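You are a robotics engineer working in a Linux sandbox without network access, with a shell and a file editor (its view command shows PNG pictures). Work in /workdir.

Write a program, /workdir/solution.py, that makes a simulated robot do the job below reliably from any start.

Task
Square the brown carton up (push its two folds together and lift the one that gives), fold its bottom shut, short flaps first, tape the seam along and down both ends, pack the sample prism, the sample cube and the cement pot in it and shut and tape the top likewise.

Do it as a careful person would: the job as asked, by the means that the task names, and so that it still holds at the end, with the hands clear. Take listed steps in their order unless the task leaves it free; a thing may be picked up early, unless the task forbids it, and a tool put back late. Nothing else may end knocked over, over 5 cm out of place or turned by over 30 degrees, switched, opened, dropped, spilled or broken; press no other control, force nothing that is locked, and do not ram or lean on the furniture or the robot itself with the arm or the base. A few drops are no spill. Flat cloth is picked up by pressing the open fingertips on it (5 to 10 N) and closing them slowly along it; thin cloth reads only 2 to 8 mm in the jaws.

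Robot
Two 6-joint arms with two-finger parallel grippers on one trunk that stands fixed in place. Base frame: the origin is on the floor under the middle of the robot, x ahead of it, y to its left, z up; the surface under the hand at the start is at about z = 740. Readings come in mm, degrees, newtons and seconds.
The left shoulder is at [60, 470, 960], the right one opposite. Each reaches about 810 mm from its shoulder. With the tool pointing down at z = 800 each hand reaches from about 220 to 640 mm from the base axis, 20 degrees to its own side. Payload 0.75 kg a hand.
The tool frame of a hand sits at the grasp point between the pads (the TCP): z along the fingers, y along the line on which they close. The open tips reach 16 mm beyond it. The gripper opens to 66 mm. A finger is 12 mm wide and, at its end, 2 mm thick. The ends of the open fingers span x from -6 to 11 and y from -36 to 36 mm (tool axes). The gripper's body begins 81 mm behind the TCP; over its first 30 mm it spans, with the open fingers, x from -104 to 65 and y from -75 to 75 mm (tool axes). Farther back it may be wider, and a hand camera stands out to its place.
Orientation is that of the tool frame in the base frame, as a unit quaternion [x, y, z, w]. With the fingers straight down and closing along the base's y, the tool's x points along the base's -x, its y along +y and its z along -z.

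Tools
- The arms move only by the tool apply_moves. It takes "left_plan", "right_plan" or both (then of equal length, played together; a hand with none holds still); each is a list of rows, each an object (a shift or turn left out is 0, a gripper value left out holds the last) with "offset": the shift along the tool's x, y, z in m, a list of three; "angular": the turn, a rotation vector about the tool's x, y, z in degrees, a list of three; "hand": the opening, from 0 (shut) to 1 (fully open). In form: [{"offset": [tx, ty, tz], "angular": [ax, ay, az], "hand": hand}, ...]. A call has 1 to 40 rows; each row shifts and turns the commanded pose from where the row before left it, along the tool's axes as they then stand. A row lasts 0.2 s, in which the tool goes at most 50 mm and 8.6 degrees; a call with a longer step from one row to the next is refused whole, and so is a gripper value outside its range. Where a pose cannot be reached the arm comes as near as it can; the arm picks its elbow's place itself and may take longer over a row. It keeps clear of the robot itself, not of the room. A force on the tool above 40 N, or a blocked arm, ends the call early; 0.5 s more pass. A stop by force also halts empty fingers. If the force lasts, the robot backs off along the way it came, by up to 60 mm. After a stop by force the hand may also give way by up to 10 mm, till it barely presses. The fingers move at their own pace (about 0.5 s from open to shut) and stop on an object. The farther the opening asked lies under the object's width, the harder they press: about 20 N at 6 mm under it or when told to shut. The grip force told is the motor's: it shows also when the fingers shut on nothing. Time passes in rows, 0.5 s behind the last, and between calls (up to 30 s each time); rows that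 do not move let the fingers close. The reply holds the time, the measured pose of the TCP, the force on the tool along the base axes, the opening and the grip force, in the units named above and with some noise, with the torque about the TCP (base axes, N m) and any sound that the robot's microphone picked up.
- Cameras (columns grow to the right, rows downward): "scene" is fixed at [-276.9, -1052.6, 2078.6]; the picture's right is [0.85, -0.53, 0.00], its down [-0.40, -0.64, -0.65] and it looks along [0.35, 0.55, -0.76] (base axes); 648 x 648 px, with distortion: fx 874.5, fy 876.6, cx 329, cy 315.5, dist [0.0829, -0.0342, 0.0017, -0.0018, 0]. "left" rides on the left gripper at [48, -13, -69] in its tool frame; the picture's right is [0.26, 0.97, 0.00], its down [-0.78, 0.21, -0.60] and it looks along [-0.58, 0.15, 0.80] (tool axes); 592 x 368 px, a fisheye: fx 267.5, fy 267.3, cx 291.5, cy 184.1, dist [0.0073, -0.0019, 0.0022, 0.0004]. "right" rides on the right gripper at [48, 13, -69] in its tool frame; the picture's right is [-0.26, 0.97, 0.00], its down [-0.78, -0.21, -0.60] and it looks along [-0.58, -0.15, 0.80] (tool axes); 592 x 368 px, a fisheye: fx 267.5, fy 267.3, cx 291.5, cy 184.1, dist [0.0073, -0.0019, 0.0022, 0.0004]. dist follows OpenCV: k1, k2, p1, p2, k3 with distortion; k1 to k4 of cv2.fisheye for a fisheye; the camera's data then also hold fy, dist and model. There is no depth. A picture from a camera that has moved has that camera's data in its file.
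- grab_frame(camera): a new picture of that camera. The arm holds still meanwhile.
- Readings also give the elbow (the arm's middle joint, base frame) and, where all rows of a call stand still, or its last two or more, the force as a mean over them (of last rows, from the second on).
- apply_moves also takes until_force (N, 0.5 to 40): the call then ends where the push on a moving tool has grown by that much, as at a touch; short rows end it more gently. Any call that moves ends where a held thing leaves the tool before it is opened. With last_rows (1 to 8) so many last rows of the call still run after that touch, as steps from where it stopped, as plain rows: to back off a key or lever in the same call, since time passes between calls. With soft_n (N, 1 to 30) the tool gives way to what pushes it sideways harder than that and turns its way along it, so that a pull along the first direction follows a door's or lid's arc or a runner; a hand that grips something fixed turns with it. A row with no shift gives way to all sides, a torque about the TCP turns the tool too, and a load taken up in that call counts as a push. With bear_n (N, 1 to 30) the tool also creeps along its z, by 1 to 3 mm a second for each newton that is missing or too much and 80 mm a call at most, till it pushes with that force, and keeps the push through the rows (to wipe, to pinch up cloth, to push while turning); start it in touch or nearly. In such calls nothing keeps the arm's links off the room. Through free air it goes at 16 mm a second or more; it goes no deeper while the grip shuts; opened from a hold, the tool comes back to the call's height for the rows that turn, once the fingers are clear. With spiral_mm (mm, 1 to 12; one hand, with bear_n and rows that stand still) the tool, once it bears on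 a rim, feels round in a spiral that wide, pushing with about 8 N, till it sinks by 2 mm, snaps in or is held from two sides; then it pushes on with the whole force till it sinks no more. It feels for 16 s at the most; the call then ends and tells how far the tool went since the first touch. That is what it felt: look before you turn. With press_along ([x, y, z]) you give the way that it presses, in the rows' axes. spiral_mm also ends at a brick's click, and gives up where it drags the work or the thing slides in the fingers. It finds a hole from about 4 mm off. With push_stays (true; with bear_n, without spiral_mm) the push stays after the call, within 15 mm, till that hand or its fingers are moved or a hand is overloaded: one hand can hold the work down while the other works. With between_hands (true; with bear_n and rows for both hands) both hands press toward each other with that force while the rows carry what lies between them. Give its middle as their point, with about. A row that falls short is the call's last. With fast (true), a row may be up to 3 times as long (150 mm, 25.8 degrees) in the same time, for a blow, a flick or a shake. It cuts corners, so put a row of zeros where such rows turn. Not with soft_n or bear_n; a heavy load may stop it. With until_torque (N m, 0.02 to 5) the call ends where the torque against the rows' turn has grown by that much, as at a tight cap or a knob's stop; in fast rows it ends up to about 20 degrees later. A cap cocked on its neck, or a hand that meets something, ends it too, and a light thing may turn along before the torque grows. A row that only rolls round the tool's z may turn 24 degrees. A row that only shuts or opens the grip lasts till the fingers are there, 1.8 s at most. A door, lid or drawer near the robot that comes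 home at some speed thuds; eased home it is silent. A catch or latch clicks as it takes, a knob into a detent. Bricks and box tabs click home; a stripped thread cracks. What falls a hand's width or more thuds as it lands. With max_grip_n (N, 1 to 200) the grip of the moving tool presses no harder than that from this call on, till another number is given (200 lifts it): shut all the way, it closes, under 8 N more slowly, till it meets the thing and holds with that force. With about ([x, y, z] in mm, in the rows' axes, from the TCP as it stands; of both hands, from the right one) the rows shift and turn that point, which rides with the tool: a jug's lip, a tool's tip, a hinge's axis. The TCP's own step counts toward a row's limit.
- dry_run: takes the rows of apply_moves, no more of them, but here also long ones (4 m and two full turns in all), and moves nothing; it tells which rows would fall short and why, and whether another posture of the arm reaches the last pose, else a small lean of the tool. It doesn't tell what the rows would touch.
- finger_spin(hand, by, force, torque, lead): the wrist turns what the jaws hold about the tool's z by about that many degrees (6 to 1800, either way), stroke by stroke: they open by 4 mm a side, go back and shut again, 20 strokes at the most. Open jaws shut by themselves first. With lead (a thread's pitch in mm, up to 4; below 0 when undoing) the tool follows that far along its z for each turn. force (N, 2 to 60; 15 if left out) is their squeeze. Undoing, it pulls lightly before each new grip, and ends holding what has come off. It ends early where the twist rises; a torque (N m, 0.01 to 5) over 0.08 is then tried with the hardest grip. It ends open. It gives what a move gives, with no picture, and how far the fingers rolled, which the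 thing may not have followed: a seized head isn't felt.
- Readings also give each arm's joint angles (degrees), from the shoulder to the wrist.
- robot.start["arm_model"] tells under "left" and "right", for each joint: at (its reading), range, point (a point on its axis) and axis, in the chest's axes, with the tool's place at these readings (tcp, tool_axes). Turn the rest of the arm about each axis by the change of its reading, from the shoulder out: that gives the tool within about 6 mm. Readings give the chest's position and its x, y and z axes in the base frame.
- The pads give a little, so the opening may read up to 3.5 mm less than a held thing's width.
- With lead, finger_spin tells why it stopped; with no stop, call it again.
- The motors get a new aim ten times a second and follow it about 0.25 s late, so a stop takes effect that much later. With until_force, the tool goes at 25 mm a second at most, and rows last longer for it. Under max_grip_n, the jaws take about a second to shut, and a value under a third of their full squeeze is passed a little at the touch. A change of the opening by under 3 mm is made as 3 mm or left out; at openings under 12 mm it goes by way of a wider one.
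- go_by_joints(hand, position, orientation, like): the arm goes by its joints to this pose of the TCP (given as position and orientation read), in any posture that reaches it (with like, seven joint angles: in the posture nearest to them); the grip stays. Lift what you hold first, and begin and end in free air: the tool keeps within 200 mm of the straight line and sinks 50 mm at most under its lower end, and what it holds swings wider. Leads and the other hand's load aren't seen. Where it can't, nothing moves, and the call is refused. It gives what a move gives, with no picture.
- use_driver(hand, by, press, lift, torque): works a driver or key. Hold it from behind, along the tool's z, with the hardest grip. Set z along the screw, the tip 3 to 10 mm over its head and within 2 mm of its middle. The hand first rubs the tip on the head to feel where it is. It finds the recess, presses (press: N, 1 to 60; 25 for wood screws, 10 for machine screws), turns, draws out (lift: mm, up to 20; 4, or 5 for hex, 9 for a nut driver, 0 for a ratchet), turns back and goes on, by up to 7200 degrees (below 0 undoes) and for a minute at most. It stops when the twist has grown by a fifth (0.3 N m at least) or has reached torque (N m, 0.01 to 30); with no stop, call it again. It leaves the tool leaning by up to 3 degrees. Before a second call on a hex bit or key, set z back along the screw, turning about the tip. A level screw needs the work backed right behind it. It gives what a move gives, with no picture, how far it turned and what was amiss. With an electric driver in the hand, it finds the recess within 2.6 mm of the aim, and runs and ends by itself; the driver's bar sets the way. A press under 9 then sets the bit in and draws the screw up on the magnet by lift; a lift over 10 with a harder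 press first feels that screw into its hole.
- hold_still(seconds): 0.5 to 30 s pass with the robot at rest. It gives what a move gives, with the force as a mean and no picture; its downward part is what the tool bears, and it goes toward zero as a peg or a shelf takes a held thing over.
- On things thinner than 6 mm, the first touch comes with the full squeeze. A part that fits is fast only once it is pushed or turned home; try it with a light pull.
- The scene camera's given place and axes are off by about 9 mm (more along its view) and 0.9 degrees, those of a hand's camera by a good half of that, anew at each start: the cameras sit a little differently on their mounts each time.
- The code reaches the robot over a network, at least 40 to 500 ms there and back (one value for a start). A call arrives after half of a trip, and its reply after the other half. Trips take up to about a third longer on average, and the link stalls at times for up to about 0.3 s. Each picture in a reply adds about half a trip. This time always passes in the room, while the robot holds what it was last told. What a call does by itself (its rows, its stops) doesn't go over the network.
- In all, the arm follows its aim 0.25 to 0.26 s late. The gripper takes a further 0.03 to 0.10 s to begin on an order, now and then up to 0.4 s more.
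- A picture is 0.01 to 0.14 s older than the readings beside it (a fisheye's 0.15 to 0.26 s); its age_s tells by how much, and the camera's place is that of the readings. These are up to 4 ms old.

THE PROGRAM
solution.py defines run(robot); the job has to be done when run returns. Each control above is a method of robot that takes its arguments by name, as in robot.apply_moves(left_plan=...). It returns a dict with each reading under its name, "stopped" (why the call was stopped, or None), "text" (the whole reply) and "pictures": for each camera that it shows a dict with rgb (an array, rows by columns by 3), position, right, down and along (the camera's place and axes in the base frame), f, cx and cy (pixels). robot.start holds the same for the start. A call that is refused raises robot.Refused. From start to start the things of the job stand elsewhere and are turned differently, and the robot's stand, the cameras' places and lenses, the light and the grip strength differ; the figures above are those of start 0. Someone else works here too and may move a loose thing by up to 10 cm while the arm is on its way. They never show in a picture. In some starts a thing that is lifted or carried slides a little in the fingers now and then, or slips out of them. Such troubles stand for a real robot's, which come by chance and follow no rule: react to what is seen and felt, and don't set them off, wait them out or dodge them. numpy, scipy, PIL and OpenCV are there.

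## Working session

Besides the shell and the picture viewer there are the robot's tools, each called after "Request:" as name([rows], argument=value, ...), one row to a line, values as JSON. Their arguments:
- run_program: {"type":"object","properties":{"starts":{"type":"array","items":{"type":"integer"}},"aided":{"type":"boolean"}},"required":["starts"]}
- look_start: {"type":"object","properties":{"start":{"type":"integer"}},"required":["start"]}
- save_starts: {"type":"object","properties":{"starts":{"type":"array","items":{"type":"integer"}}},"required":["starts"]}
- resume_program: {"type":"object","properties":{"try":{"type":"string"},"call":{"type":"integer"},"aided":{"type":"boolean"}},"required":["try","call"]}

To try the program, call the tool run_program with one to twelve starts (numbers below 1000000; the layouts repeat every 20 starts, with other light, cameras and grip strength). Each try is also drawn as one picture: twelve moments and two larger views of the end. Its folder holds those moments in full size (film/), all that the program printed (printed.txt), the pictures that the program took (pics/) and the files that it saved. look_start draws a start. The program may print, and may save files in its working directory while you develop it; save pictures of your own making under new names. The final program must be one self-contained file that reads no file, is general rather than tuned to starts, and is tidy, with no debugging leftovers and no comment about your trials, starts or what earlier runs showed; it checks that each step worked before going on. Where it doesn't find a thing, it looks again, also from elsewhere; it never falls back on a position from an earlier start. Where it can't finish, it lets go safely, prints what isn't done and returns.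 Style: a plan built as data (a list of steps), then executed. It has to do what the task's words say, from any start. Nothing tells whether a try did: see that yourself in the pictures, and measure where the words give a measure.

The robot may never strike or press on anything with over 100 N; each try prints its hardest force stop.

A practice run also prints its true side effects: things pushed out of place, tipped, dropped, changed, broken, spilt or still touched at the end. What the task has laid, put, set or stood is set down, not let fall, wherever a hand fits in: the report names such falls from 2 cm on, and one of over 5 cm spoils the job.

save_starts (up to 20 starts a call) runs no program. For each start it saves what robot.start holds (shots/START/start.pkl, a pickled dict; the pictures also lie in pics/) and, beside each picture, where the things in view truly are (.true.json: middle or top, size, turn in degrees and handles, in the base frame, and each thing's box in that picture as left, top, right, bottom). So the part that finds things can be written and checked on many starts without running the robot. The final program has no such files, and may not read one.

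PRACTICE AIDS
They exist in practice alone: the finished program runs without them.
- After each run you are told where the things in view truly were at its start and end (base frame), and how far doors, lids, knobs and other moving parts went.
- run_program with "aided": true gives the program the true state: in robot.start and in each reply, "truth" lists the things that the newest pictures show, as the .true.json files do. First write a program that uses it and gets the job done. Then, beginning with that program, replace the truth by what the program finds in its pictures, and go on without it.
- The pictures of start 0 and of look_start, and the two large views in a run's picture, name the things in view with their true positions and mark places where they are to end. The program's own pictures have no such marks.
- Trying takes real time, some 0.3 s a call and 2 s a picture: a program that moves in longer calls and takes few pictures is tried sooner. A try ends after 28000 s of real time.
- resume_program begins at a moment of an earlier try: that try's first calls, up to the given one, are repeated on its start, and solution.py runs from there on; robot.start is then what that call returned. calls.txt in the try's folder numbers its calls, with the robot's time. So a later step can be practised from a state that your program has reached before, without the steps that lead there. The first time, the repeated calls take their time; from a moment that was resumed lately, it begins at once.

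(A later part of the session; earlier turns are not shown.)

```bash
cd /workdir; wc src/*
```

```text
   157    573   3997 src/a_head.py
   449   2747  22180 src/b_arm.py
   294   1879  14693 src/c_vision.py
   311   2211  16474 src/d_things.py
   203   1033   9531 src/e_job.py
   250   1541  11941 src/f_goods.py
   438   2994  23759 src/g_carton.py
   362   2385  17454 src/h_tape.py
   107    467   4310 src/z_plan.py
  2571  15830 124339 total
```

```bash
cd /workdir; ls runs/106_start31 | head; sed -n '770,777p' runs/106_start31/calls.txt | cut -c1-330; cat dev/patch.py | head -70
```

```text
calls.txt
dev.pkl
film
film.png
log.txt
pics
printed.txt
solution.py
770 1221.4 s go_by_joints
771 1223.3 s go_by_joints
772 1225.2 s go_by_joints
773 1226.6 s go_by_joints
774 1227.9 s go_by_joints
775 1230.8 s hold_still
776 1231.9 s apply_moves
777 1232.9 s apply_moves


# ---- development only
import pickle, traceback, time as _time
np.set_printoptions(precision=2, suppress=True, linewidth=220)
DEV = dict(n=0, truth={}, states=[], views=[], calls=[], out=None, clock=0)
def log(*a):
    if DEV['out'] is None: DEV['out'] = open('log.txt', 'w')
    print(f"[{DEV['n']}]", *[round(float(x), 2) if isinstance(x, (float, np.floating)) else x for x in a], file=DEV['out']); DEV['out'].flush()
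def take_truth(reply):
    for t in reply.get('truth') or []: DEV['truth'][t['name'].replace('brown carton ', '')] = dict(t, time=DEV['n'])
def record(rig, control, r):
    DEV['n'] += 1; take_truth(r); DEV['clock'] = r.get('clock', DEV['clock'])
    extra = {k: str(v)[:130] for k, v in r.items() if k not in ('text', 'truth', 'pictures', 'clock', 'taken', 'arm_model', 'stops so far') and not k.startswith(('left_', 'right_', 'chest', 'stopped in')) and 'allow a turn' not in k and v is not None}
    if extra: log('  !', extra)
    DEV['last'] = {k: v for k, v in r.items() if k not in ('pictures', 'truth')} if 'left_width' in r else DEV.get('last')
def keep_view(rig, view):
    view.n = DEV['n']
    DEV['views'].append({k: v for k, v in vars(view).items() if k not in ('rgb', 'tints')} | dict(truth=dict(DEV['truth']), step=DEV.get('step'), tools={s: a.tool() for s, a in rig.arms.items()}))
def true(name):
    t = DEV['truth'].get(name)
    return t and dict(t, age=DEV['n'] - t['time'])
def brief(name):
    t = true(name)
    return t and ' '.join(f'{k[:4]} {t[k]}' for k in ('centre', 'yaw', 'tilt', 'now') if k in t) + (f" OLD{t['age']}" if t['age'] else '')
def flaps(end):
    return [(lambda t: t and (str(int(t['now'])) + '?' * bool(t['age'])))(true(f'{w} {end} flap')) for w in ('front', 'right', 'back', 'left')]
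def truth_place(name, place, found=None):
    log('  seen', name, place[:2, 3], yaw_of(place), found and (found.count, round(found.share, 2)), '| true', brief(name))
def truth_hold(job, good):
    T = job.left.tool() @ job.holds['left'][1]; log('  held', good.name, apply(T, good.half[2] * Z), 'width', job.left.width, '| true', brief(good.name))
def truth_carton(c, found=None, reach=None, hands=''):
    near = c.solid.frames[0 if c.stance != 'upright' else 2, :3, 3]; w = true('right wall')
    log('  carton', c.stance, c.base[:2, 3], yaw_of(c.base), 'shear', c.shear, np.round(c.upper).astype(int), found and (reach, ''.join(h[0] for h in hands), found.count, round(found.share, 2)), 'front wall', np.round(near), '| true', brief('brown carton'), w and w['now'], *flaps('top' if c.stance == 'upright' else 'bottom'))
def state_of(job):
    keep = {k: v for k, v in vars(job).items() if k not in ('robot', 'arms', 'left', 'right')}
    return dict(job=dict(keep, carton=job.carton and tuple(job.carton), turning=job.turning and tuple(job.turning), holds={s: (getattr(g, 'name', g), H) for s, (g, H) in job.holds.items()}), arms={s: dict(vars(a)) for s, a in job.arms.items()}, n=DEV['n'], truth=DEV['truth'])
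def restore(job, st):
    vars(job).update(st['job']); job.carton = job.carton and Carton(*job.carton); job.turning = job.turning and Carton(*job.turning); job.holds = {s: ({x.name: x for x in GOODS}.get(g, g), H) for s, (g, H) in job.holds.items()}; DEV['n'] = st['n']; DEV['truth'] = st['truth']
    if np.shape(job.seat) == (4, 4): job.seat = SEAT
    for s, a in job.arms.items(): vars(a).update(st['arms'][s])
    if job.carton: job.margin = 18.0
def mark(job, name):
    DEV['states'].append((name, DEV['n'], pickle.dumps(state_of(job))))
def skip_step(job, number, step):
    DEV['job'] = job
    if 'RESUME' in globals() and not DEV.get('resumed'):
        if step.name != RESUME[0]: return True
        DEV['resumed'] = True; restore(job, pickle.loads(RESUME[2]))
        if globals().get('UPSET'): regroup(job)
    if DEV.get('stopped'): return True
    DEV['step'] = step.name; mark(job, step.name); log('=====', step.name, 'clock', int(DEV['clock']), 'cpu', int(_time.process_time()))
    if step.name == globals().get('UNTIL'): DEV['stopped'] = True; return True
_run = run
def run(robot):
    take_truth(robot.start)
    try: _run(robot)
    except Exception:
        log(traceback.format_exc()); print(traceback.format_exc()[-400:])
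    if 'job' in DEV: mark(DEV['job'], 'end')
    log('end clock', int(DEV['clock']), 'cpu', int(_time.process_time()))
    pickle.dump({k: DEV[k] for k in ('states', 'views')}, open('dev.pkl', 'wb'))
def true_hold(job, T=None, g=None):
    """gun in the right tool, from the truth"""
    g = g or true('blue tape gun'); T = job.right.tool() if T is None else T; c = apply(inv(T), g['centre']); h = apply(inv(T), g['handles'][0])
    d = c - h; gx = unit(d - Y * (d @ Y)); R = np.column_stack([gx, Y, np.cross(gx, Y)]) @ rot(Z, np.degrees(np.arcsin(d @ Y / 94.5) - np.arcsin(17 / 94.5)))
    return pose(c - R @ vec(0, 0, 29), R)
def hold_text(H):
    return f"pivot {atand(H[0, 0], H[2, 0]):.1f} inplane {np.degrees(np.arcsin(H[1, 0])):.1f} twist {np.degrees(np.arcsin(H[1, 2])):.1f} grip {apply(inv(H), PINCH_POINT)} roller {apply(H, ROLLER)}"
def truth_gun(job, found=None):
```

```bash
cd /workdir; cat src/z_plan.py; cat src/e_job.py; cat dev/lib.py | head -40
```

```text
# ---------------------------------------------------------------------------------------- plan

# After trouble in a step the robot regroups and goes on from the step named as `again`, or from the same one.
# A step that finds its work done passes.
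Step = namedtuple("Step", "name action arguments again", defaults=((), None))
PLAN = [
    Step("calibrate", calibrate),
    Step("survey", survey),
    Step("make room", make_room),
    Step("open", open_carton),
    Step("square", square_up, again="open"),
    Step("stand", stand_bottom_up, again="open"),
    Step("centre bottom", centre_carton),
    Step("shut bottom", shut_bottom, again="centre bottom"),
    Step("take gun", take_gun, again="centre bottom"),
    Step("tape bottom", tape_seam, again="centre bottom"),
    Step("gun back", put_gun_back),
    Step("check bottom", check_tape, again="centre bottom"),
    Step("turn upright", turn_upright),
    Step("centre top", centre_carton),
    Step("pack prism", pack, (PRISM,), again="centre top"),
    Step("pack cube", pack, (CUBE,), again="centre top"),
    Step("pack pot", pack, (POT,), again="centre top"),
    Step("shut top", shut_top, again="centre top"),
    Step("take gun again", take_gun, again="centre top"),
    Step("tape top", tape_seam, again="centre top"),
    Step("gun back again", put_gun_back),
    Step("check top", check_tape, again="centre top"),
    Step("hands clear", Job.go_home),
]
TRIES = 5
FAULTS = (Trouble, ValueError, ArithmeticError, LookupError)


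def withdraw(job, side):
    """Draws a hand back from whatever it is at, and up."""
    arm = job.arms[side]
    with suppress(Trouble):
        job.move(speed=5, **{side: arm.goal})
    if side not in job.holds and arm.width > 5:
        job.grip(side, 1)
    for _ in range(3):
        back, up = -45 * arm.goal[:3, 2], 60 * Z
        ways = ((up, up / 2 + back), (up,), (back,)) if back[2] > 20 else ((back, up), (back,), (up,))
        for steps in ways if job.clearance(side, arm.aim) < 20 else ():
            with suppress(Trouble):
                job.shift(side, *steps, speed=12)
                break


def let_go(job):
    """Sets down what the hands still hold and takes them out of the way, but for one that holds the seam."""
    job.call("hold_still", seconds=2)
    for side in [side for side in job.holds if job.arms[side].width < 10]:
        job.forget_hold(side)
    log('  let go', job.pressing, job.carton and apply(inv(job.carton.frame), job.left.tip))  #dev
    if job.pressing and abs(apply(inv(job.carton.frame), job.left.tip)[2] - TOP) > 9:
        job.pressing = False
        job.relax("left")
    free = SIDES[job.pressing:]
    for side in free:
        withdraw(job, side)
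    if "left" in job.holds:
        good, hold = job.holds["left"]
        put_down(job, free_spot(job, good, job.left.goal @ hold, [(2, working_room(job))]))
    if "right" in job.holds:
        lay_gun_down(job)
    job.go_home(*free)


def regroup(job):
    """Frees the hands after trouble, and finds again what may have moved."""
    let_go(job)
    if job.gun_home is None:
        return
    if not job.pressing:
        find_carton(job)
        lost = [good for good in GOODS if good.name not in job.places and good.name not in job.packed]
        if lost:
            job.find_goods(lost)


def run(robot):
    job, troubles, names = Job(robot), Counter(), [step.name for step in PLAN]
    number, done, upset = 0, 0, False
    while number < len(PLAN) and max(troubles.values(), default=0) < TRIES:
        step = PLAN[number]
        if skip_step(job, number, step): number += 1; continue  #dev
        try:
            if upset:
                regroup(job)
                upset = False
            step.action(job, *step.arguments)
            number += 1
            done = max(done, number)
        except FAULTS as trouble:
            log('TROUBLE', trouble if isinstance(trouble, Trouble) else traceback.format_exc())  #dev
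            print(f"{step.name}: {trouble}")
            troubles[step.name] += 1
            if step.again and not upset:
                number = names.index(step.again)
            upset = True
    if number < len(PLAN):
        job.pressing = False
        with suppress(*FAULTS):
            let_go(job)
        print("not done:", "; ".join(names[done:]))
# ------------------------------------------------------------------------------ what is known

GOODS_PLANE = TopView((190, 760), (-200, 440), 3)
# Where the cameras look for the goods and for the gun, and from above where.
GOODS_OUTLOOKS = (((320, 20), (300, 50)), ((310, 230), (290, 240)), ((530, 240), (480, 260)),
                  ((560, 50), (470, 120)), ((430, 140), (390, 170)))
GUN_OUTLOOKS = (((450, -560), (400, -500)), ((450, -620), (400, -700)))
FALLEN_GUN_OUTLOOKS = (((260, -470), (400, -560)), ((340, -330), (350, -480)))


class Job(Rig):
    """The rig with what is known of the things."""

    def __init__(self, robot):
        super().__init__(robot)
        self.left, self.right = self.arms.values()
        self.unknown = {}                               # regions in which things may stand unseen
        self.edges = None                               # the table's least x and greatest y
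        self.carton = None
        self.places = {}                                # of the goods on the table
        self.packed = {}                                # of the goods in the carton, in its base's frame
        self.gun = self.gun_home = None                 # where the gun lies, and where it lay at first
        self.holds = {}                                 # of held things, in the tool frame
        self.seat = None                                # how the held gun sits between the pads
        self.turning = None                             # the other stance that the carton may have while it is turned
        self.pressing = False                           # whether the left hand holds the long flaps shut

    def obstacles(self):
        boxes = {**super().obstacles(), **self.unknown}
        boxes.update({good.name: good.solid.bounds(self.places[good.name]) for good in GOODS if good.name in self.places})
        if self.carton:
            boxes["carton"] = self.carton.bounds
        if self.gun is not None:
            boxes["gun"] = GUN.bounds(self.gun)
        return boxes

    def forget_hold(self, side):
        arm = self.arms[side]
        arm.load, arm.contact, arm.cargo = (0.0, NONE), FINGERTIP, np.zeros((0, 4))
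        del self.holds[side]

    def spot(self, stance):
        """The base pose at which both arms can work on the carton in a stance."""
        x = np.clip(self.edges[0] + 85, 332, 345)
        if stance == "lying":
            gun, half = GUN.bounds(self.gun_home)
            return level(x, np.clip(gun[1, 3] + np.abs(gun[1, :3]) @ half + 355, -140, -70), TABLE, -90)
        return level(x, -130, TABLE, -90) if stance == "bottom up" else level(x - 3, -80, TABLE, -90)

    def tour(self, side, outlooks, attempt, height=1065):
        """Pictures of the table from above; each further attempt looks from other places."""
        aside = 70 * min(attempt, 1) * heading(100 + 130 * attempt)
        if attempt:
            self.go_home(side)
        views = [self.look("scene")]
        for target, wish in outlooks:
            try:
                views.append(self.look_at(side, vec(*target, TABLE), vec(*wish, height) + aside))
            except Trouble:
                continue
        return views

    def find_goods(self, goods):
        for good in goods:
            self.places.pop(good.name, None)
        self.unknown["low"] = (pose((500, 0, TABLE)), vec(500, 900, 60))
        for attempt in range(3):
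            views = self.tour("left", GOODS_OUTLOOKS, attempt)
            self.edges = self.edges or find_table_edges(views)
            for good in goods:
                others = [(other, self.places[other.name]) for other in GOODS if other.name in self.places]
                if good.name not in self.places and (place := find_good(views, good, GOODS_PLANE, others)) is not None:
                    self.places[good.name] = place
                    truth_place(good.name, place)  #dev
            missing = [good.name for good in goods if good.name not in self.places]
            if not missing:
                del self.unknown["low"]
                return
        raise Trouble(f"the {' and the '.join(missing)} cannot be found")

    def find_gun(self):
        self.grip("right", 1)
        fallen = self.gun_home is not None
        for attempt in range(3):
            views = self.tour("right", GUN_OUTLOOKS + FALLEN_GUN_OUTLOOKS * fallen, attempt, 1065 + 45 * fallen)
            place = find_gun(views, fallen)
            if place is not None:
                self.gun = place
                truth_place('blue tape gun', place)  #dev
                return
        raise Trouble("the tape gun cannot be found")

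    def measure_carton(self, *hands, guesses=None):
        """Measures the carton with the scene camera and the cameras of hands, as they stand; gives the pictures."""
        views = [self.look(camera) for camera in ("scene",) + hands]
        best, rating, share = None, 0, 0
        for reach in (18, 130):
            for guess in guesses or [self.carton]:
                carton, found = guess.fitted(views, reach)
                truth_carton(carton, found, reach, hands)  #dev
                expected = not guesses and gap(carton.frame, guess.frame)[0] < 8
                found = found._replace(share=found.share + 0.1 * expected)
                if found.count > 25 and merit(found, 0.58) > 1.05 * rating:
                    best, rating, share = carton, merit(found, 0.58), found.share
            if share > 0.78:
                break
        if best is None:
            raise Trouble("the carton is not to be seen as expected")
        self.carton = best
        return views

    def glance_at_carton(self, *hands):
        """Measures a carton that a hand holds in its place, if enough of it is in sight."""
        with suppress(Trouble):
            self.measure_carton(*hands)

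    def look_round_carton(self, sides=SIDES, guesses=None):
        """Measures the carton from well above its ends."""
        centre = (guesses or [self.carton])[0].frame[:3, 3]
        for attempt in range(2):
            for side in sides:
                self.face(side, centre, centre + (60 * attempt, -(230 - 70 * attempt) * SIGN[side], 300))
            try:
                return self.measure_carton(*sides, guesses=guesses)
            except Trouble:
                if attempt:
                    raise

    def approach(self, poses, opening=0, wrist_up=False):
        """Takes hands to poses(carton), and measures the carton from there until it stays as expected."""
        for _ in range(3):
            before, targets = self.carton.frame, poses(self.carton)
            for side, T in targets.items():
                if opening is not None and abs(self.arms[side].width / 66 - opening) > 0.1:
                    self.grip(side, opening)
                self.travel(side, T, wrist_up)
            try:
                self.measure_carton(*targets)
            except Trouble:
                self.look_round_carton(tuple(targets))
                continue
            distance, angle = gap(before, self.carton.frame)
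            if distance < 15 and angle < 6:
                return
        raise Trouble("the carton does not stay in its place")

    def carton_centred(self, slack=1.0):
        distance, angle = gap(self.carton.base, self.spot(self.carton.stance))
        return distance < 27 * slack and angle < 10 * slack

    def approach_at_spot(self, poses, opening=0):
        self.approach(poses, opening)
        if not self.carton_centred(1.5):
            raise Trouble("the carton has been moved off its spot")


def calibrate(job):
    """Finds the flat carton, and by many looks at it the errors of arms and cameras."""
    job.unknown["beyond"] = (pose((650, 0, 870)), vec(200, 900, 140))
    for side, arm in job.arms.items():
        job.swing(side, np.maximum(arm.q - (0, 12, 0, 0, 0, 0), LIMITS[:, 0] + 5))
    job.go_home()
    views = [job.look("scene")]
    for side in SIDES:
        views.append(job.look_at(side, vec(380, -180 - 60 * SIGN[side], TABLE), vec(300, -180 - 150 * SIGN[side], 1180)))
        job.go_home(side)
    sheet = find_sheet(views[:1] * 2 + views)
    far = apply(sheet, grid((-120, 290), (142,), (0,)))[:, 0].max()
    job.unknown = {"beyond": (pose((far + 300, -250, 870)), vec(300, 350, 140)), "low": (pose((500, 0, TABLE)), vec(500, 900, 60))}
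    calibration = Calibration(job, sheet)
    for view in views:
        calibration.add(calibration.update(view))
    for side in SIDES:
        sights = 0
        for q in itertools.islice(calibration.postures(side), 18):
            try:
                job.travel(side, q)
            except Trouble:
                continue
            sights += calibration.add(job.look(side))
            if sights == 10:
                break
        job.go_home(side)
        if sights < 6:
            raise Trouble(f"the {side} camera has too few sights of the carton")
    calibration.add(job.look("scene"))
    agreement = calibration.agreement()  #dev
    kept = calibration.weed()
    log('agreement', agreement.min(), agreement.mean(), len(agreement), 'errors', job.left.errors, job.right.errors, calibration.x[36:])  #dev
    if not (kept[0] and kept[-1] and kept.mean() > 0.85):
        raise Trouble("the sights of the carton disagree")
    job.carton, job.margin = Carton(calibration.sheet), 18.0
    truth_carton(job.carton)  #dev


def survey(job):
    job.find_goods(GOODS)
    job.go_home("left")
    job.find_gun()
    job.gun_home = job.gun
    job.go_home("right")


"""exec this: the program's names, plus loaders for the views of a try"""
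import glob, os, json, pickle
exec(''.join(open(f).read() for f in sorted(glob.glob('/workdir/src/[a-z]_*.py'))) + open('/workdir/dev/patch.py').read())
def log(*a): print(*[round(float(x), 2) if isinstance(x, (float, np.floating)) else x for x in a]) if VERBOSE[0] else None
VERBOSE = [True]
def folder(t, s=None): return glob.glob(f'/workdir/runs/{int(t):03d}_start{"*" if s is None else s}')[0]
class NoRobot:
    class Refused(Exception): pass
    start = pickle.load(open('/workdir/shots/0/start.pkl', 'rb'))
def load(d, step='end'):
    D = pickle.load(open(d + '/dev.pkl', 'rb')); job = Job(NoRobot)
    restore(job, pickle.loads([s for s in D['states'] if s[0].startswith(step)][-1][2]))
    files = sorted(glob.glob(d + '/pics/*.png'), key=lambda f: int(os.path.basename(f).split('_')[0]))
    files = files[len(files) - len(D['views']):]; views = []
    for e, f in zip(D['views'], files):
        assert e['camera'] in os.path.basename(f), (e['camera'], f)
        v = View.__new__(View); vars(v).update(e); v.tints = {}; v.rgb = cv2.imread(f)[:, :, ::-1].copy(); views.append(v)
    return job, views
def draw(v, solid=None, matches=None, balls=False):
    im = v.rgb[:, :, ::-1].copy()
    if solid is not None:
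        for p in outline_in(v, solid, 5).uv: cv2.circle(im, tuple(np.round(p * 4).astype(int)), 3, (0, 255, 0), -1, cv2.LINE_AA, 2)
    if matches is not None:
        for p in matches.uv: cv2.circle(im, tuple(np.round(p).astype(int)), 1, (0, 0, 255), -1)
    if balls:
        g = grid(range(6, im.shape[1], 8), range(6, im.shape[0], 8)); s = v.sees(v.T[:3, 3] + v.rays(g) * 1500)
        for p in g[~s]: cv2.circle(im, tuple(p.astype(int)), 1, (255, 0, 255), -1)
    cv2.putText(im, f'{v.n} {v.camera[0]}', (4, 16), 0, .5, (0, 255, 255), 1)
    return im
def montage(ims, cols=3, scale=1.0, name='s'):
    ims = [cv2.resize(i, None, fx=scale * min(1, 368 / i.shape[0] if i.shape[0] == 648 else 1), fy=scale * min(1, 368 / i.shape[0] if i.shape[0] == 648 else 1), interpolation=cv2.INTER_AREA) for i in ims]
    h, w = max(i.shape[0] for i in ims), max(i.shape[1] for i in ims); out = np.zeros((h * -(-len(ims) // cols), w * min(cols, len(ims)), 3), np.uint8)
    for k, i in enumerate(ims): out[k // cols * h:k // cols * h + i.shape[0], k % cols * w:k % cols * w + i.shape[1]] = i if i.ndim == 3 else i[..., None]
    cv2.imwrite(f'/workdir/tmp/{name}.png', out)
```

```bash
cd /workdir; cat src/g_carton.py
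```

```text
# -------------------------------------------------------------------------------------- carton

# Angles of the near, the far and the short flaps.
FLAP_GUESSES = ((0, 0, 0), (0, 0, 22), (0, 0, 45), (0, 0, 65), (0, 0, 85), (0, 50, 88), (22, 22, 90), (45, 45, 90),
                (68, 68, 90), (90, 90, 90))


def find_carton(job):
    """Measures the carton when it is not known how its walls and flaps stand."""
    guesses = []
    for carton in filter(None, (job.carton, job.turning)):
        guesses.append(carton)
        if carton.stance == "lying":
            guesses += [carton._replace(shear=shear) for shear in (FLAT, 12, 24, 36, 50, 64, 78)]
        else:
            guesses += [carton._replace(upper=vec(near, short, far, short)) for near, far, short in FLAP_GUESSES]
        if carton.stance == "bottom up" and carton.upper.max() < 45:
            guesses += [carton._replace(base=nudged(carton.base, (0, 0, skew)), shear=90 - skew) for skew in (-25, 20, 38)]
    was_shut = (job.carton.upper == SHUT).all() and job.turning is None
    views = job.look_round_carton(guesses=guesses)
    shut, job.turning = job.carton._replace(upper=SHUT), None
    if job.carton.upper[[NEAR, FAR]].min() > 70 or was_shut and not shut.shows_open(views, job.gun):
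        job.carton = shut


def sheet_path(job):
    """Base poses through which the flat carton can slide to its spot, well clear of the gun."""
    start, goal = job.carton.base, job.spot("lying")
    middle = pose(HALF_WIDE * X)
    A, B = start @ middle, goal @ middle
    rim = [(u, v, 0) for u in np.linspace(-120, 290, 15) for v in (-142, -70, 0, 70, 142)]
    rated = []
    for left, early in itertools.product((0, 30, 60), (0, 0.5, 1)):
        via = pose(A[:3, 3] + (0.5 + early / 2) * (B[:3, 3] - A[:3, 3]) + left * Y, blend(A, B, 0.5 - early / 2)[:3, :3])
        path = [blend(P, Q, t) @ inv(middle) for P, Q in ((A, via), (via, B)) for t in (0.25, 0.5, 0.75, 1)]
        room = room_from([GUN.bounds(job.gun)], apply(np.array(path), rim)).min()
        rated.append((min(room, 15) - 0.03 * left - early, [start] + path))
    return max(rated, key=lambda r: r[0])[1]


def slide_grip(job, side, path, places):
    """A hand's poses with the fingertips at one of some places on the flat carton along a path; or None."""
    arm, rated = job.arms[side], []
    for place, down in itertools.product(places, (88, 75, 62, 52, 43)):
        points = apply(np.array(path), [(*place, 10)])[:, 0]
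        toward = unit((points.mean(0) - shoulder(side)) * (1, 1, 0))
        poses = np.array([pointing(point, toward, down) for point in points])
        q = arm.joints(poses)
        if max(map(arm.stretch, poses)) < REACH and easy(q).all() and points[:, 0].min() > job.edges[0] + 12:
            room = job.clearance(side, q, ignore=("carton", "table", "beyond")).min()
            rated.append((min(room, 15) + 0.2 * down - 0.03 * np.abs(place - places[0]).sum(), poses))
    return max(rated, key=lambda r: r[0], default=(0, None))[1]


def plan_slide(job):
    """The carton's next place and the hands' poses on the way; one hand alone draws it nearer without turning it."""
    path = sheet_path(job)
    grips = {side: slide_grip(job, side, path, grid(offsets, (0, -35, 35)))
             for side, offsets in (("left", (-85, -45, 0)), ("right", (250, 210, 170)))}
    if any(poses is None for poses in grips.values()):
        way = 0.6 * (apply(path[-1], HALF_WIDE * X) - apply(path[0], HALF_WIDE * X))
        path = [shifted(path[0], share * way) for share in np.linspace(0, 1, 5)]
        ahead = HALF_WIDE * X + np.outer((90, 50, 20), unit(way) @ path[0][:3, :3])
        grips = {"right": slide_grip(job, "right", path, ahead[:, :2])}
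    if grips["right"] is None:
        raise Trouble("the flat carton is out of reach")
    return path[-1], grips


def slide_into_place(job, slack=0):
    """Slides the flat carton to where both hands can work on it."""
    for _ in range(6):
        off = job.carton.base[:3, 3] - job.spot("lying")[:3, 3]
        if abs(off[0] - 2.5) < 7.5 + slack / 2 and abs(off[1]) < 12 + slack and gap(job.carton.base, job.spot("lying"))[1] < 2.5 + slack / 5:
            return
        above = (65 + 170 * sind(job.carton.shear)) * Z
        job.approach(lambda _: {side: shifted(poses[0], above) for side, poses in plan_slide(job)[1].items()})
        end, grips = plan_slide(job)
        job.move(**{side: [shifted(poses[0], 12 * Z)] for side, poses in grips.items()})
        grips = {side: pose((job.feel(side, poses[0]) - 1) * Z) @ poses for side, poses in grips.items()}
        job.move(speed=8, **{side: (poses[0], -7 * Z) for side, poses in grips.items()})
        job.move(speed=10, turn=3, **{side: [(B, 3.3 * unit(B[:3, 3] - A[:3, 3]) - 7 * Z) for A, B in zip(poses, poses[1:])]
                                      for side, poses in grips.items()})
        job.move(speed=10, **{side: [(poses[-1], -3 * Z), shifted(poses[-1], 5 * Z), shifted(poses[-1], above + 20 * Z)]
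                              for side, poses in grips.items()})
        job.carton = job.carton._replace(base=end)
        job.measure_carton(*grips)
    raise Trouble("the flat carton does not come to its place")


SQUEEZE_HEIGHTS = (9.7, 11.2, 8.2, 12.5)                # over the table, of the fingertip that is to lift the right fold
# The right wall's angle and the squeeze between the folds, in stages after each of which the lift is checked.
RAISING = (((5, 15), (10, 14), (15, 12), (20, 10)), ((30, 8), (40, 6)), ((50, 5), (60, 4), (70, 3), (78, 3)))
ASTRIDE = 33.0                                          # the opening of the fingers that bend the walls


def at_left_fold(carton, u, z):
    return pointing(apply(carton.base, (u, 0, z)), carton.along, 50, roll=-90)


def at_right_fold(carton, u, z, down=70):
    return pointing(apply(carton.base, (u, 0, z)), -carton.along, down, roll=90)


def on_arc(angle):
    """Where the right fold is, along and above the base, with the right wall raised by an angle."""
    return 122 + 170 * cosd(angle), 4.5 + 170 * sind(angle)


def astride(carton, angle, above=0.0, back=0.0):
    """The right hand with one finger on the right wall, raised by an angle, and the other on the top."""
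    down = 62 + max(angle - 90, 0) / 5
    u, z = 120 + 170 * cosd(angle) + BOARD, 2 * BOARD + 170 * sind(angle) + above
    u -= ASTRIDE * (sind(down) / 2 + cosd(down) * cosd(max(angle, down)) / sind(max(angle, down)))
    return at_right_fold(carton, u + back * cosd(down), z - ASTRIDE / 2 * cosd(down) + back * sind(down), down)


def come_to_folds(job):
    """Sets the left fingertips down at the left fold, and has the right hand wait over the right one."""
    def waiting(carton):
        return {"left": at_left_fold(carton, -150, 90), "right": astride(carton, carton.shear, back=100)}

    job.approach(waiting)
    job.move(left=at_left_fold(job.carton, -146, 14))
    job.settle("left", at_left_fold(job.carton, -134, 3))


def raise_fold(job, height):
    """Pushes the two folds together, lifts the right one and lets it sink back as far as it will."""
    carton = job.carton
    along, stop = carton.along, at_left_fold(carton, -122, 0)
    job.move(right=at_right_fold(carton, 312, 22))
    height += job.feel("right", at_right_fold(carton, 306, 0))
    trim = job.settle("right", at_right_fold(carton, 299, height), axes=(0, 0, 1))
    pusher = shifted(at_right_fold(carton, 292, height), trim)
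    job.move(speed=8, rest=2, left=(at_left_fold(carton, -122, 1), 2 * along), right=(pusher, -2 * along))
    job.move(speed=8, left=(stop, 2 * along - 6 * Z))
    job.move(speed=8, rest=3, left=(stop, 15 * along - 6 * Z), right=(pusher, -15 * along))
    log('  squeeze', height, apply(inv(carton.base), job.left.tip), apply(inv(carton.base), job.right.tip))  #dev
    for stage in RAISING:
        left, right = [], []
        for angle, force in stage:
            u, z = on_arc(angle)
            line = unit((u + 120) * along + (z - 4) * Z)
            left.append((stop, force * (line @ along) * along - 6 * Z))
            right.append((at_right_fold(carton, u, z, 70 - angle / 10), -force * line))
        job.move(speed=8, left=left, right=right)
        miss = norm(job.right.tip - job.left.tip) - norm(apply(right[-1][0], FINGERTIP) - apply(stop, FINGERTIP))
        log('  raised', angle, 'miss', miss, apply(inv(carton.base), job.left.tip), apply(inv(carton.base), job.right.tip), brief('right wall'))  #dev
        if not -12 < miss < 10:
            break
    sinking = [at_right_fold(carton, *on_arc(lower), 70 - lower / 10) for lower in range(angle - 10, 20, -10)]
    job.move(speed=10, left=at_left_fold(carton, -126, 4), right=sinking + [at_right_fold(carton, 325, min(z, 70))])
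    job.move(left=at_left_fold(carton, -150, 90), right=at_right_fold(carton, 325, 160))


def bend_walls(job):
    """Leads the raised fold on, far beyond square, so that the walls spring back to about square."""
    carton, along = job.carton, job.carton.along
    job.grip("right", ASTRIDE / 66)
    job.move(speed=8, left=[at_left_fold(carton, -122, 1), (at_left_fold(carton, -122, 0), 2 * along - 6 * Z)],
             right=[shifted(astride(carton, carton.shear, 0, back), 14 * along) for back in (30, 0)])
    job.move(speed=8, right=[(astride(carton, angle), -3 * along) for angle in np.linspace(carton.shear, 86, 8)])
    job.move(speed=8, rest=2, right=(astride(carton, 87), -3 * along - 10 * Z))
    trim = job.right.tool()[2, 3] - job.right.goal[2, 3]
    log('  astride', trim, apply(inv(carton.base), job.right.tip), brief('right wall'))  #dev
    job.move(speed=8, right=(astride(carton, 87, trim), -3 * along - 10 * Z))
    job.move(speed=20, left=[at_left_fold(carton, u, z) for u, z in ((-140, 20), (-160, 100), (-260, 230))])
    job.move(speed=8, rest=5, right=[(astride(carton, angle, trim), -2 * along - force * Z)
                                     for angle, force in ((95, 9), (105, 6), (115, 4), (125, 3), (134, 3))])
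    job.move(speed=8, right=[astride(carton, angle, trim + above) for angle, above in zip(range(125, 70, -10), (1, 1, 1, 1, 2, 9))])
    job.move(right=astride(carton, 70, 30, 50))


def open_carton(job):
    """Opens the flat carton so far that its right fold stays off the table."""
    for height in SQUEEZE_HEIGHTS:
        if job.carton.shear > 4.5:
            break
        slide_into_place(job)
        come_to_folds(job)
        raise_fold(job, height)
        job.carton = job.carton._replace(shear=24)
        find_carton(job)
    if job.carton.shear <= 4.5:
        raise Trouble("the right fold does not come up")


def square_up(job):
    """Makes the opened carton a tube that stands about square by itself."""
    if job.carton.stance == "lying" and job.carton.shear < 62:
        slide_into_place(job, 25)
        come_to_folds(job)
        bend_walls(job)
        job.carton = job.carton._replace(shear=75)
        find_carton(job)
    if job.carton.shear < 62:
        raise Trouble("the carton has not stayed open")


def pinch(place, along, roll, down, spread=0, force=0, skew=0, toe=0):
    """Both hands' poses and pushes with the fingertips on the short walls, to either side of a place."""
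    half = (124 + spread) * along + skew * np.cross(along, Z)
    return {side: (pointing(place + sign * half, spin(2, -sign * toe) @ (-sign * along), down, roll * sign), -sign * force * along)
            for side, sign in SIGN.items()}


def before_pinch(carton, point, roll, down, toe):
    poses = pinch(apply(carton.frame, point) * (1, 1, 0) + 975 * Z, carton.along, roll, down, 55, toe=toe)
    return {side: T for side, (T, _) in poses.items()}


def turn_between_hands(job, point, rolls, down, opening, pivot, goal, toe=0):
    """Lifts the carton by a point on its short walls to a pivot (x, z), rolls it there and sets it down as `goal`."""
    def hands(*stops):
        legs = [pinch(place, along, roll, down, *stop, toe=toe) for place, along, roll, *stop in stops]
        return {side: [leg[side] for leg in legs] for side in SIDES}

    job.approach(lambda carton: before_pinch(carton, point, rolls[0], down, toe), opening, wrist_up=True)
    start, along, force = apply(job.carton.frame, point), job.carton.along, 9.5
    job.move(**hands((start, along, rolls[0], 40, 0)))
    job.measure_carton(*SIDES)
    start, along = apply(job.carton.frame, point), job.carton.along
    job.move(speed=6, rest=2, **hands(*[(start, along, rolls[0], *stop) for stop in ((12, 0), (0, 0), (0, force))]))
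    log('  pinched', job.left.tip - start, job.right.tip - start)  #dev
    turn = goal.base[:3, :3] @ spin(0, rolls[0] - rolls[1]) @ job.carton.base[:3, :3].T
    end = goal.frame[:3, 3] + turn @ (start - job.carton.frame[:3, 3]) * (1, 0, 1)
    pivot = vec(pivot[0], (start[1] + end[1]) / 2, pivot[1])
    job.turning = goal
    rolling, lift = [(pivot, goal.along, roll, 0, force) for roll in np.linspace(*rolls, 4)], min(35, pivot[2] - start[2])
    skew = 5.5 * opening                                # open fingers square the tube, against the spring of its creases

    def setting_down(above, spread, push):
        return end + above * Z, goal.along, rolls[1], spread, push, skew

    job.move(speed=14, **hands((start + lift * Z, along, rolls[0], 0, force), *rolling, setting_down(0.8 * lift, 0, force)))
    log('  turned', job.left.tip - end, job.right.tip - end)  #dev
    job.move(speed=5, rest=2, **hands(setting_down(-4, 0, force)))
    job.move(speed=6, **hands(setting_down(-4, 0, 0), setting_down(0, 25, 0)))
    job.move(**hands(setting_down(190, 50, 0)))
    job.carton, job.turning = goal, job.carton
    job.look_round_carton()
    job.turning = None


def stand_bottom_up(job):
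    if job.carton.stance == "lying":
        point = vec(28 * cosd(job.carton.shear) / sind(job.carton.shear), 28, 0)
        turn_between_hands(job, point, (-90, 0), 0, 1, (350, 942), Carton(job.spot("bottom up"), "bottom up", 86))


def turn_upright(job):
    if job.carton.stance == "bottom up":
        goal = Carton(job.spot("upright"), "upright", 180 - SQUARE, OPEN, SHUT)
        turn_between_hands(job, -38 * Z, (-85, 95), 5, 0, (352, 915), goal)


def best_toe(job, point, down):
    """The least slant of the hands to the short walls with which both reach a point on them, clear of the platform."""
    def rating(toe):
        pinching = pinch(apply(job.carton.frame, point), job.carton.along, 0, down, 20, toe=toe)
        poses = [*before_pinch(job.carton, point, 0, down, toe).items(), *((side, T) for side, (T, _) in pinching.items())]
        postures = [(side, job.arms[side].joints(T, wrist_up=True)) for side, T in poses]
        rooms = [job.clearance(side, q, set(job.obstacles()) - {"platform"}) if easy(q) else -100 for side, q in postures]
        return min(*rooms, 12) - 0.1 * abs(toe)

    return max(range(-40, 41, 4), key=rating)


def centre_carton(job):
    """Brings a standing carton that has been moved back to its spot: lifted and squared anew if bottom up, else slid."""
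    for _ in range(3):
        if job.carton_centred() and abs(job.carton.shear - 90) < (11 if job.carton.stance == "upright" else 4.2):
            return
        if job.pressing:
            job.pressing = False
            job.move(speed=8, left=[(job.left.goal, -2 * Z), shifted(job.left.goal, 25 * Z), shifted(job.left.goal, 120 * Z)])
            find_carton(job)
            continue
        stance = job.carton.stance
        height, lift, down, shear = {"bottom up": (28, 14, 0, SQUARE), "upright": (15, 0, 5, 180 - SQUARE)}[stance]
        goal = job.carton._replace(base=job.spot(stance), shear=shear)
        toe = best_toe(job, height * Z, down)
        log('  toe', toe)  #dev
        pivot = (goal.base[0, 3], goal.frame[2, 3] + height + lift)
        turn_between_hands(job, height * Z, (0, 0), down, int(stance == "bottom up" and toe == 0), pivot, goal, toe)


TOP, SEAM_FORCE = 57.3, 13.0                            # the shut flaps' height over the middle; what holds them
CREASE_ANGLES, CREASE_MOMENTS = (0, 12, 30, 60, 90, 160), vec(0, 200, 330, 420, 450, 500)    # N mm, of a long flap
# How a fingertip leads a flap: where on it, and with what heading (from the carton's x), dip and roll of the hand.
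Stroke = namedtuple("Stroke", "flap offset radius bearing dips roll")
FOLD_LEFT = Stroke(LEFT, 0, 60, 0, (10, 58, 69, 85), 0)      # square to the flap at first, else the tips slide and the tube shears
FOLD_RIGHT = Stroke(RIGHT, 0, 60, 180, (10, 58, 69, 85), 0)
HOLD_LEFT = Stroke(LEFT, 42, 40, 0, (33, 33, 33, 33), 0)
FOLD_NEAR = Stroke(NEAR, 10, 66, 70, (33, 45, 45, 45), 90)
FOLD_FAR = Stroke(FAR, -10, 56, 210, (50, 50, 50, 50), 0)
EASE_FAR = FOLD_FAR._replace(offset=0, radius=74)       # takes less force, for a carton that is not pushed back


def on_flap(job, side, stroke, angle, force=0.0, away=0.0, above=0.0):
    """The pose that has a fingertip on a flap at an angle, and a push that folds the flap on."""
    flap = job.carton.flap_frame(stroke.flap, angle)
    point = apply(flap, (stroke.offset, -3.3 - away, stroke.radius)) + above * Z
    bearing = yaw_of(job.carton.base) + stroke.bearing + (job.carton.shear - 90) * (stroke.flap % 2)
    dip = np.interp(angle, (0, 90, 130, 160), stroke.dips)
    T = job.arms[side].within_reach(lambda turn: pointing(point, heading(bearing - turn), dip, stroke.roll))
    return T, force * flap[:3, 1]


def come_to_flaps(job, **strokes):
    """Brings shut fingertips to just outside standing flaps."""
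    job.approach_at_spot(lambda _: {side: on_flap(job, side, stroke, 0, away=55, above=45)[0] for side, stroke in strokes.items()})
    job.move(**{side: [on_flap(job, side, stroke, 0, away=away)[0] for away in (40, 14)] for side, stroke in strokes.items()})


def fold(job, angles, **strokes):
    """Leads flaps through angles; each hand pushes as much more or less as it takes to keep up."""
    extra = dict.fromkeys(strokes, 0.0)
    for angle in angles:
        for _ in range(4):
            aims = {side: on_flap(job, side, stroke, angle, 1) for side, stroke in strokes.items()}
            forces = {side: np.interp(angle, CREASE_ANGLES, CREASE_MOMENTS) * (0.7 if stroke.flap % 2 else 1) / stroke.radius
                      for side, stroke in strokes.items()}
            job.move(speed=9, **{side: (T, max(forces[side] + extra[side], 0) * normal) for side, (T, normal) in aims.items()})
            lags = {side: (apply(T, FINGERTIP) - job.arms[side].tip) @ normal for side, (T, normal) in aims.items()}
            log('  fold', angle, *[f"{s[0]} lag {lags[s]:.1f} f {forces[s] + extra[s]:.1f} e {job.arms[s].tip - apply(aims[s][0], FINGERTIP)}" for s in aims], *flaps('top' if job.carton.stance == 'upright' else 'bottom'), brief('brown carton'))  #dev
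            for side, (_, normal) in aims.items():
                extra[side] = np.clip(extra[side] + 0.6 * lags[side] / (job.arms[side].compliance(normal) + 0.7), -3, 4.5)
            if max(lags.values()) > 14 and angle <= FAR_ENOUGH:
                raise Trouble(f"a flap does not fold to {angle} degrees")
            if max(lags.values()) < 4.5:
                break


def let_spring_back(job, **strokes):
    job.move(speed=12, **{side: [on_flap(job, side, stroke, angle)[0] for angle in (130, 110, 90, 70, 50)]
                          for side, stroke in strokes.items()})
    job.move(**{side: on_flap(job, side, stroke, 0, away=50, above=70)[0] for side, stroke in strokes.items()})


def set_flaps(job, angle, *flaps):
    upper = job.carton.upper.copy()
    upper[list(flaps)] = angle
    job.carton = job.carton._replace(upper=upper)


def hold_seam(job):
    """Slides the left fingertips from the near flap onto the seam, so that they hold both long flaps alone."""
    job.move(speed=6, right=on_flap(job, "right", FOLD_FAR, 90, 11))
    set_flaps(job, 90, NEAR, FAR)
    job.carton = job.carton._replace(shear=SQUARE if job.carton.stance == "bottom up" else 180 - SQUARE)
    job.glance_at_carton(*SIDES)
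    across, ahead, nudge = FOLD_NEAR._replace(radius=92.5), job.carton.frame[:3, 1], 0.7
    job.move(speed=5, left=on_flap(job, "left", FOLD_NEAR, 84, 5))
    for angle, force in ((85, 4), (90, SEAM_FORCE)):
        T, push = on_flap(job, "left", across, angle, force)
        for _ in range(5):
            job.move(speed=5, left=(T, push + nudge * ahead))
            log('  crossing', nudge, apply(inv(job.carton.frame), job.left.tip))  #dev
            short = (apply(T, FINGERTIP) - job.left.tip) @ ahead
            if short < 3:
                break
            nudge += min(0.15 * short, 1)
        nudge = min(nudge, 0.7) + np.clip(0.15 * short, -1.2, 0)
    job.move(speed=5, left=(T, push))
    job.move(speed=8, right=on_flap(job, "right", FOLD_FAR, 65)[0])
    job.shift("right", 70 * Z + 80 * job.carton.along)
    job.grip("right", 1)
    views = job.look_round_carton(("right",))
    tip = apply(inv(job.carton.frame), job.left.tip)
    log('  held', tip)  #dev
    if tip[2] > TOP + 7 or job.carton.shows_open(views, job.gun):
        raise Trouble("the long flaps are not held shut")
    job.pressing = True


def press_seam(job):
    """Sets the left fingertips on the seam of long flaps that tape holds already."""
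    across = FOLD_NEAR._replace(radius=88)
    job.approach_at_spot(lambda _: {"left": on_flap(job, "left", across, 90, above=70)[0]})
    trim = job.settle("left", on_flap(job, "left", across, 90, above=14)[0], axes=(1, 1, 0))
    T, push = on_flap(job, "left", across, 90, SEAM_FORCE)
    job.move(speed=5, left=[shifted(T, trim), (T, push)])
    job.pressing = True


SHORT_ANGLES, LONG_ANGLES = (0, 15, 30, 45, 60, 75, 90), (0, 8, 16, 24, 32, 42, 54, 66, 78, 88)
OVER_ANGLES, FAR_ENOUGH = (105, 120, 135, 146, 152, 152), 135


def short_flaps_in(job):
    """Whether the short flaps lie low enough for the long ones to pass over them."""
    upper = job.carton.upper
    return upper[[LEFT, RIGHT]].min() > (72 if upper[[NEAR, FAR]].min() > 15 else 80)


def shut_long_flaps(job):
    if job.pressing:
        return
    if (job.carton.upper == SHUT).all():
        return press_seam(job)
    come_to_flaps(job, left=FOLD_NEAR, right=FOLD_FAR)
    fold(job, LONG_ANGLES, left=FOLD_NEAR, right=FOLD_FAR)
    hold_seam(job)


def shut_bottom(job):
    """The empty carton slides easily, so opposite flaps are folded together; the short ones far in, so that they stay."""
    if not short_flaps_in(job):
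        come_to_flaps(job, left=FOLD_LEFT, right=FOLD_RIGHT)
        fold(job, SHORT_ANGLES + OVER_ANGLES, left=FOLD_LEFT, right=FOLD_RIGHT)
        let_spring_back(job, left=FOLD_LEFT, right=FOLD_RIGHT)
        set_flaps(job, 90, LEFT, RIGHT)
    shut_long_flaps(job)


def shut_top(job):
    """The goods leave room to fold only the right short flap far in; the left one is held till the far flap lies on it."""
    if short_flaps_in(job):
        return shut_long_flaps(job)
    come_to_flaps(job, left=HOLD_LEFT, right=FOLD_RIGHT)
    fold(job, SHORT_ANGLES, left=HOLD_LEFT, right=FOLD_RIGHT)
    job.move(speed=5, left=on_flap(job, "left", HOLD_LEFT, 92, 8))
    fold(job, OVER_ANGLES, right=FOLD_RIGHT)
    let_spring_back(job, right=FOLD_RIGHT)
    set_flaps(job, 90, LEFT, RIGHT)
    come_to_flaps(job, right=EASE_FAR)
    job.move(speed=5, left=(job.left.goal, 2 * job.carton.frame[:3, 1] - 12 * Z))
    fold(job, LONG_ANGLES, right=EASE_FAR)
    job.move(speed=5, right=[on_flap(job, "right", FOLD_FAR, 88, 7), on_flap(job, "right", FOLD_FAR, 90, 11)])
    job.move(speed=5, left=(job.left.goal, -3 * Z))
    job.shift("left", 15 * Z, 115 * Z - 60 * job.carton.along, speed=15)
    set_flaps(job, 90, FAR)
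    come_to_flaps(job, left=FOLD_NEAR)
    fold(job, LONG_ANGLES, left=FOLD_NEAR)
    hold_seam(job)
```

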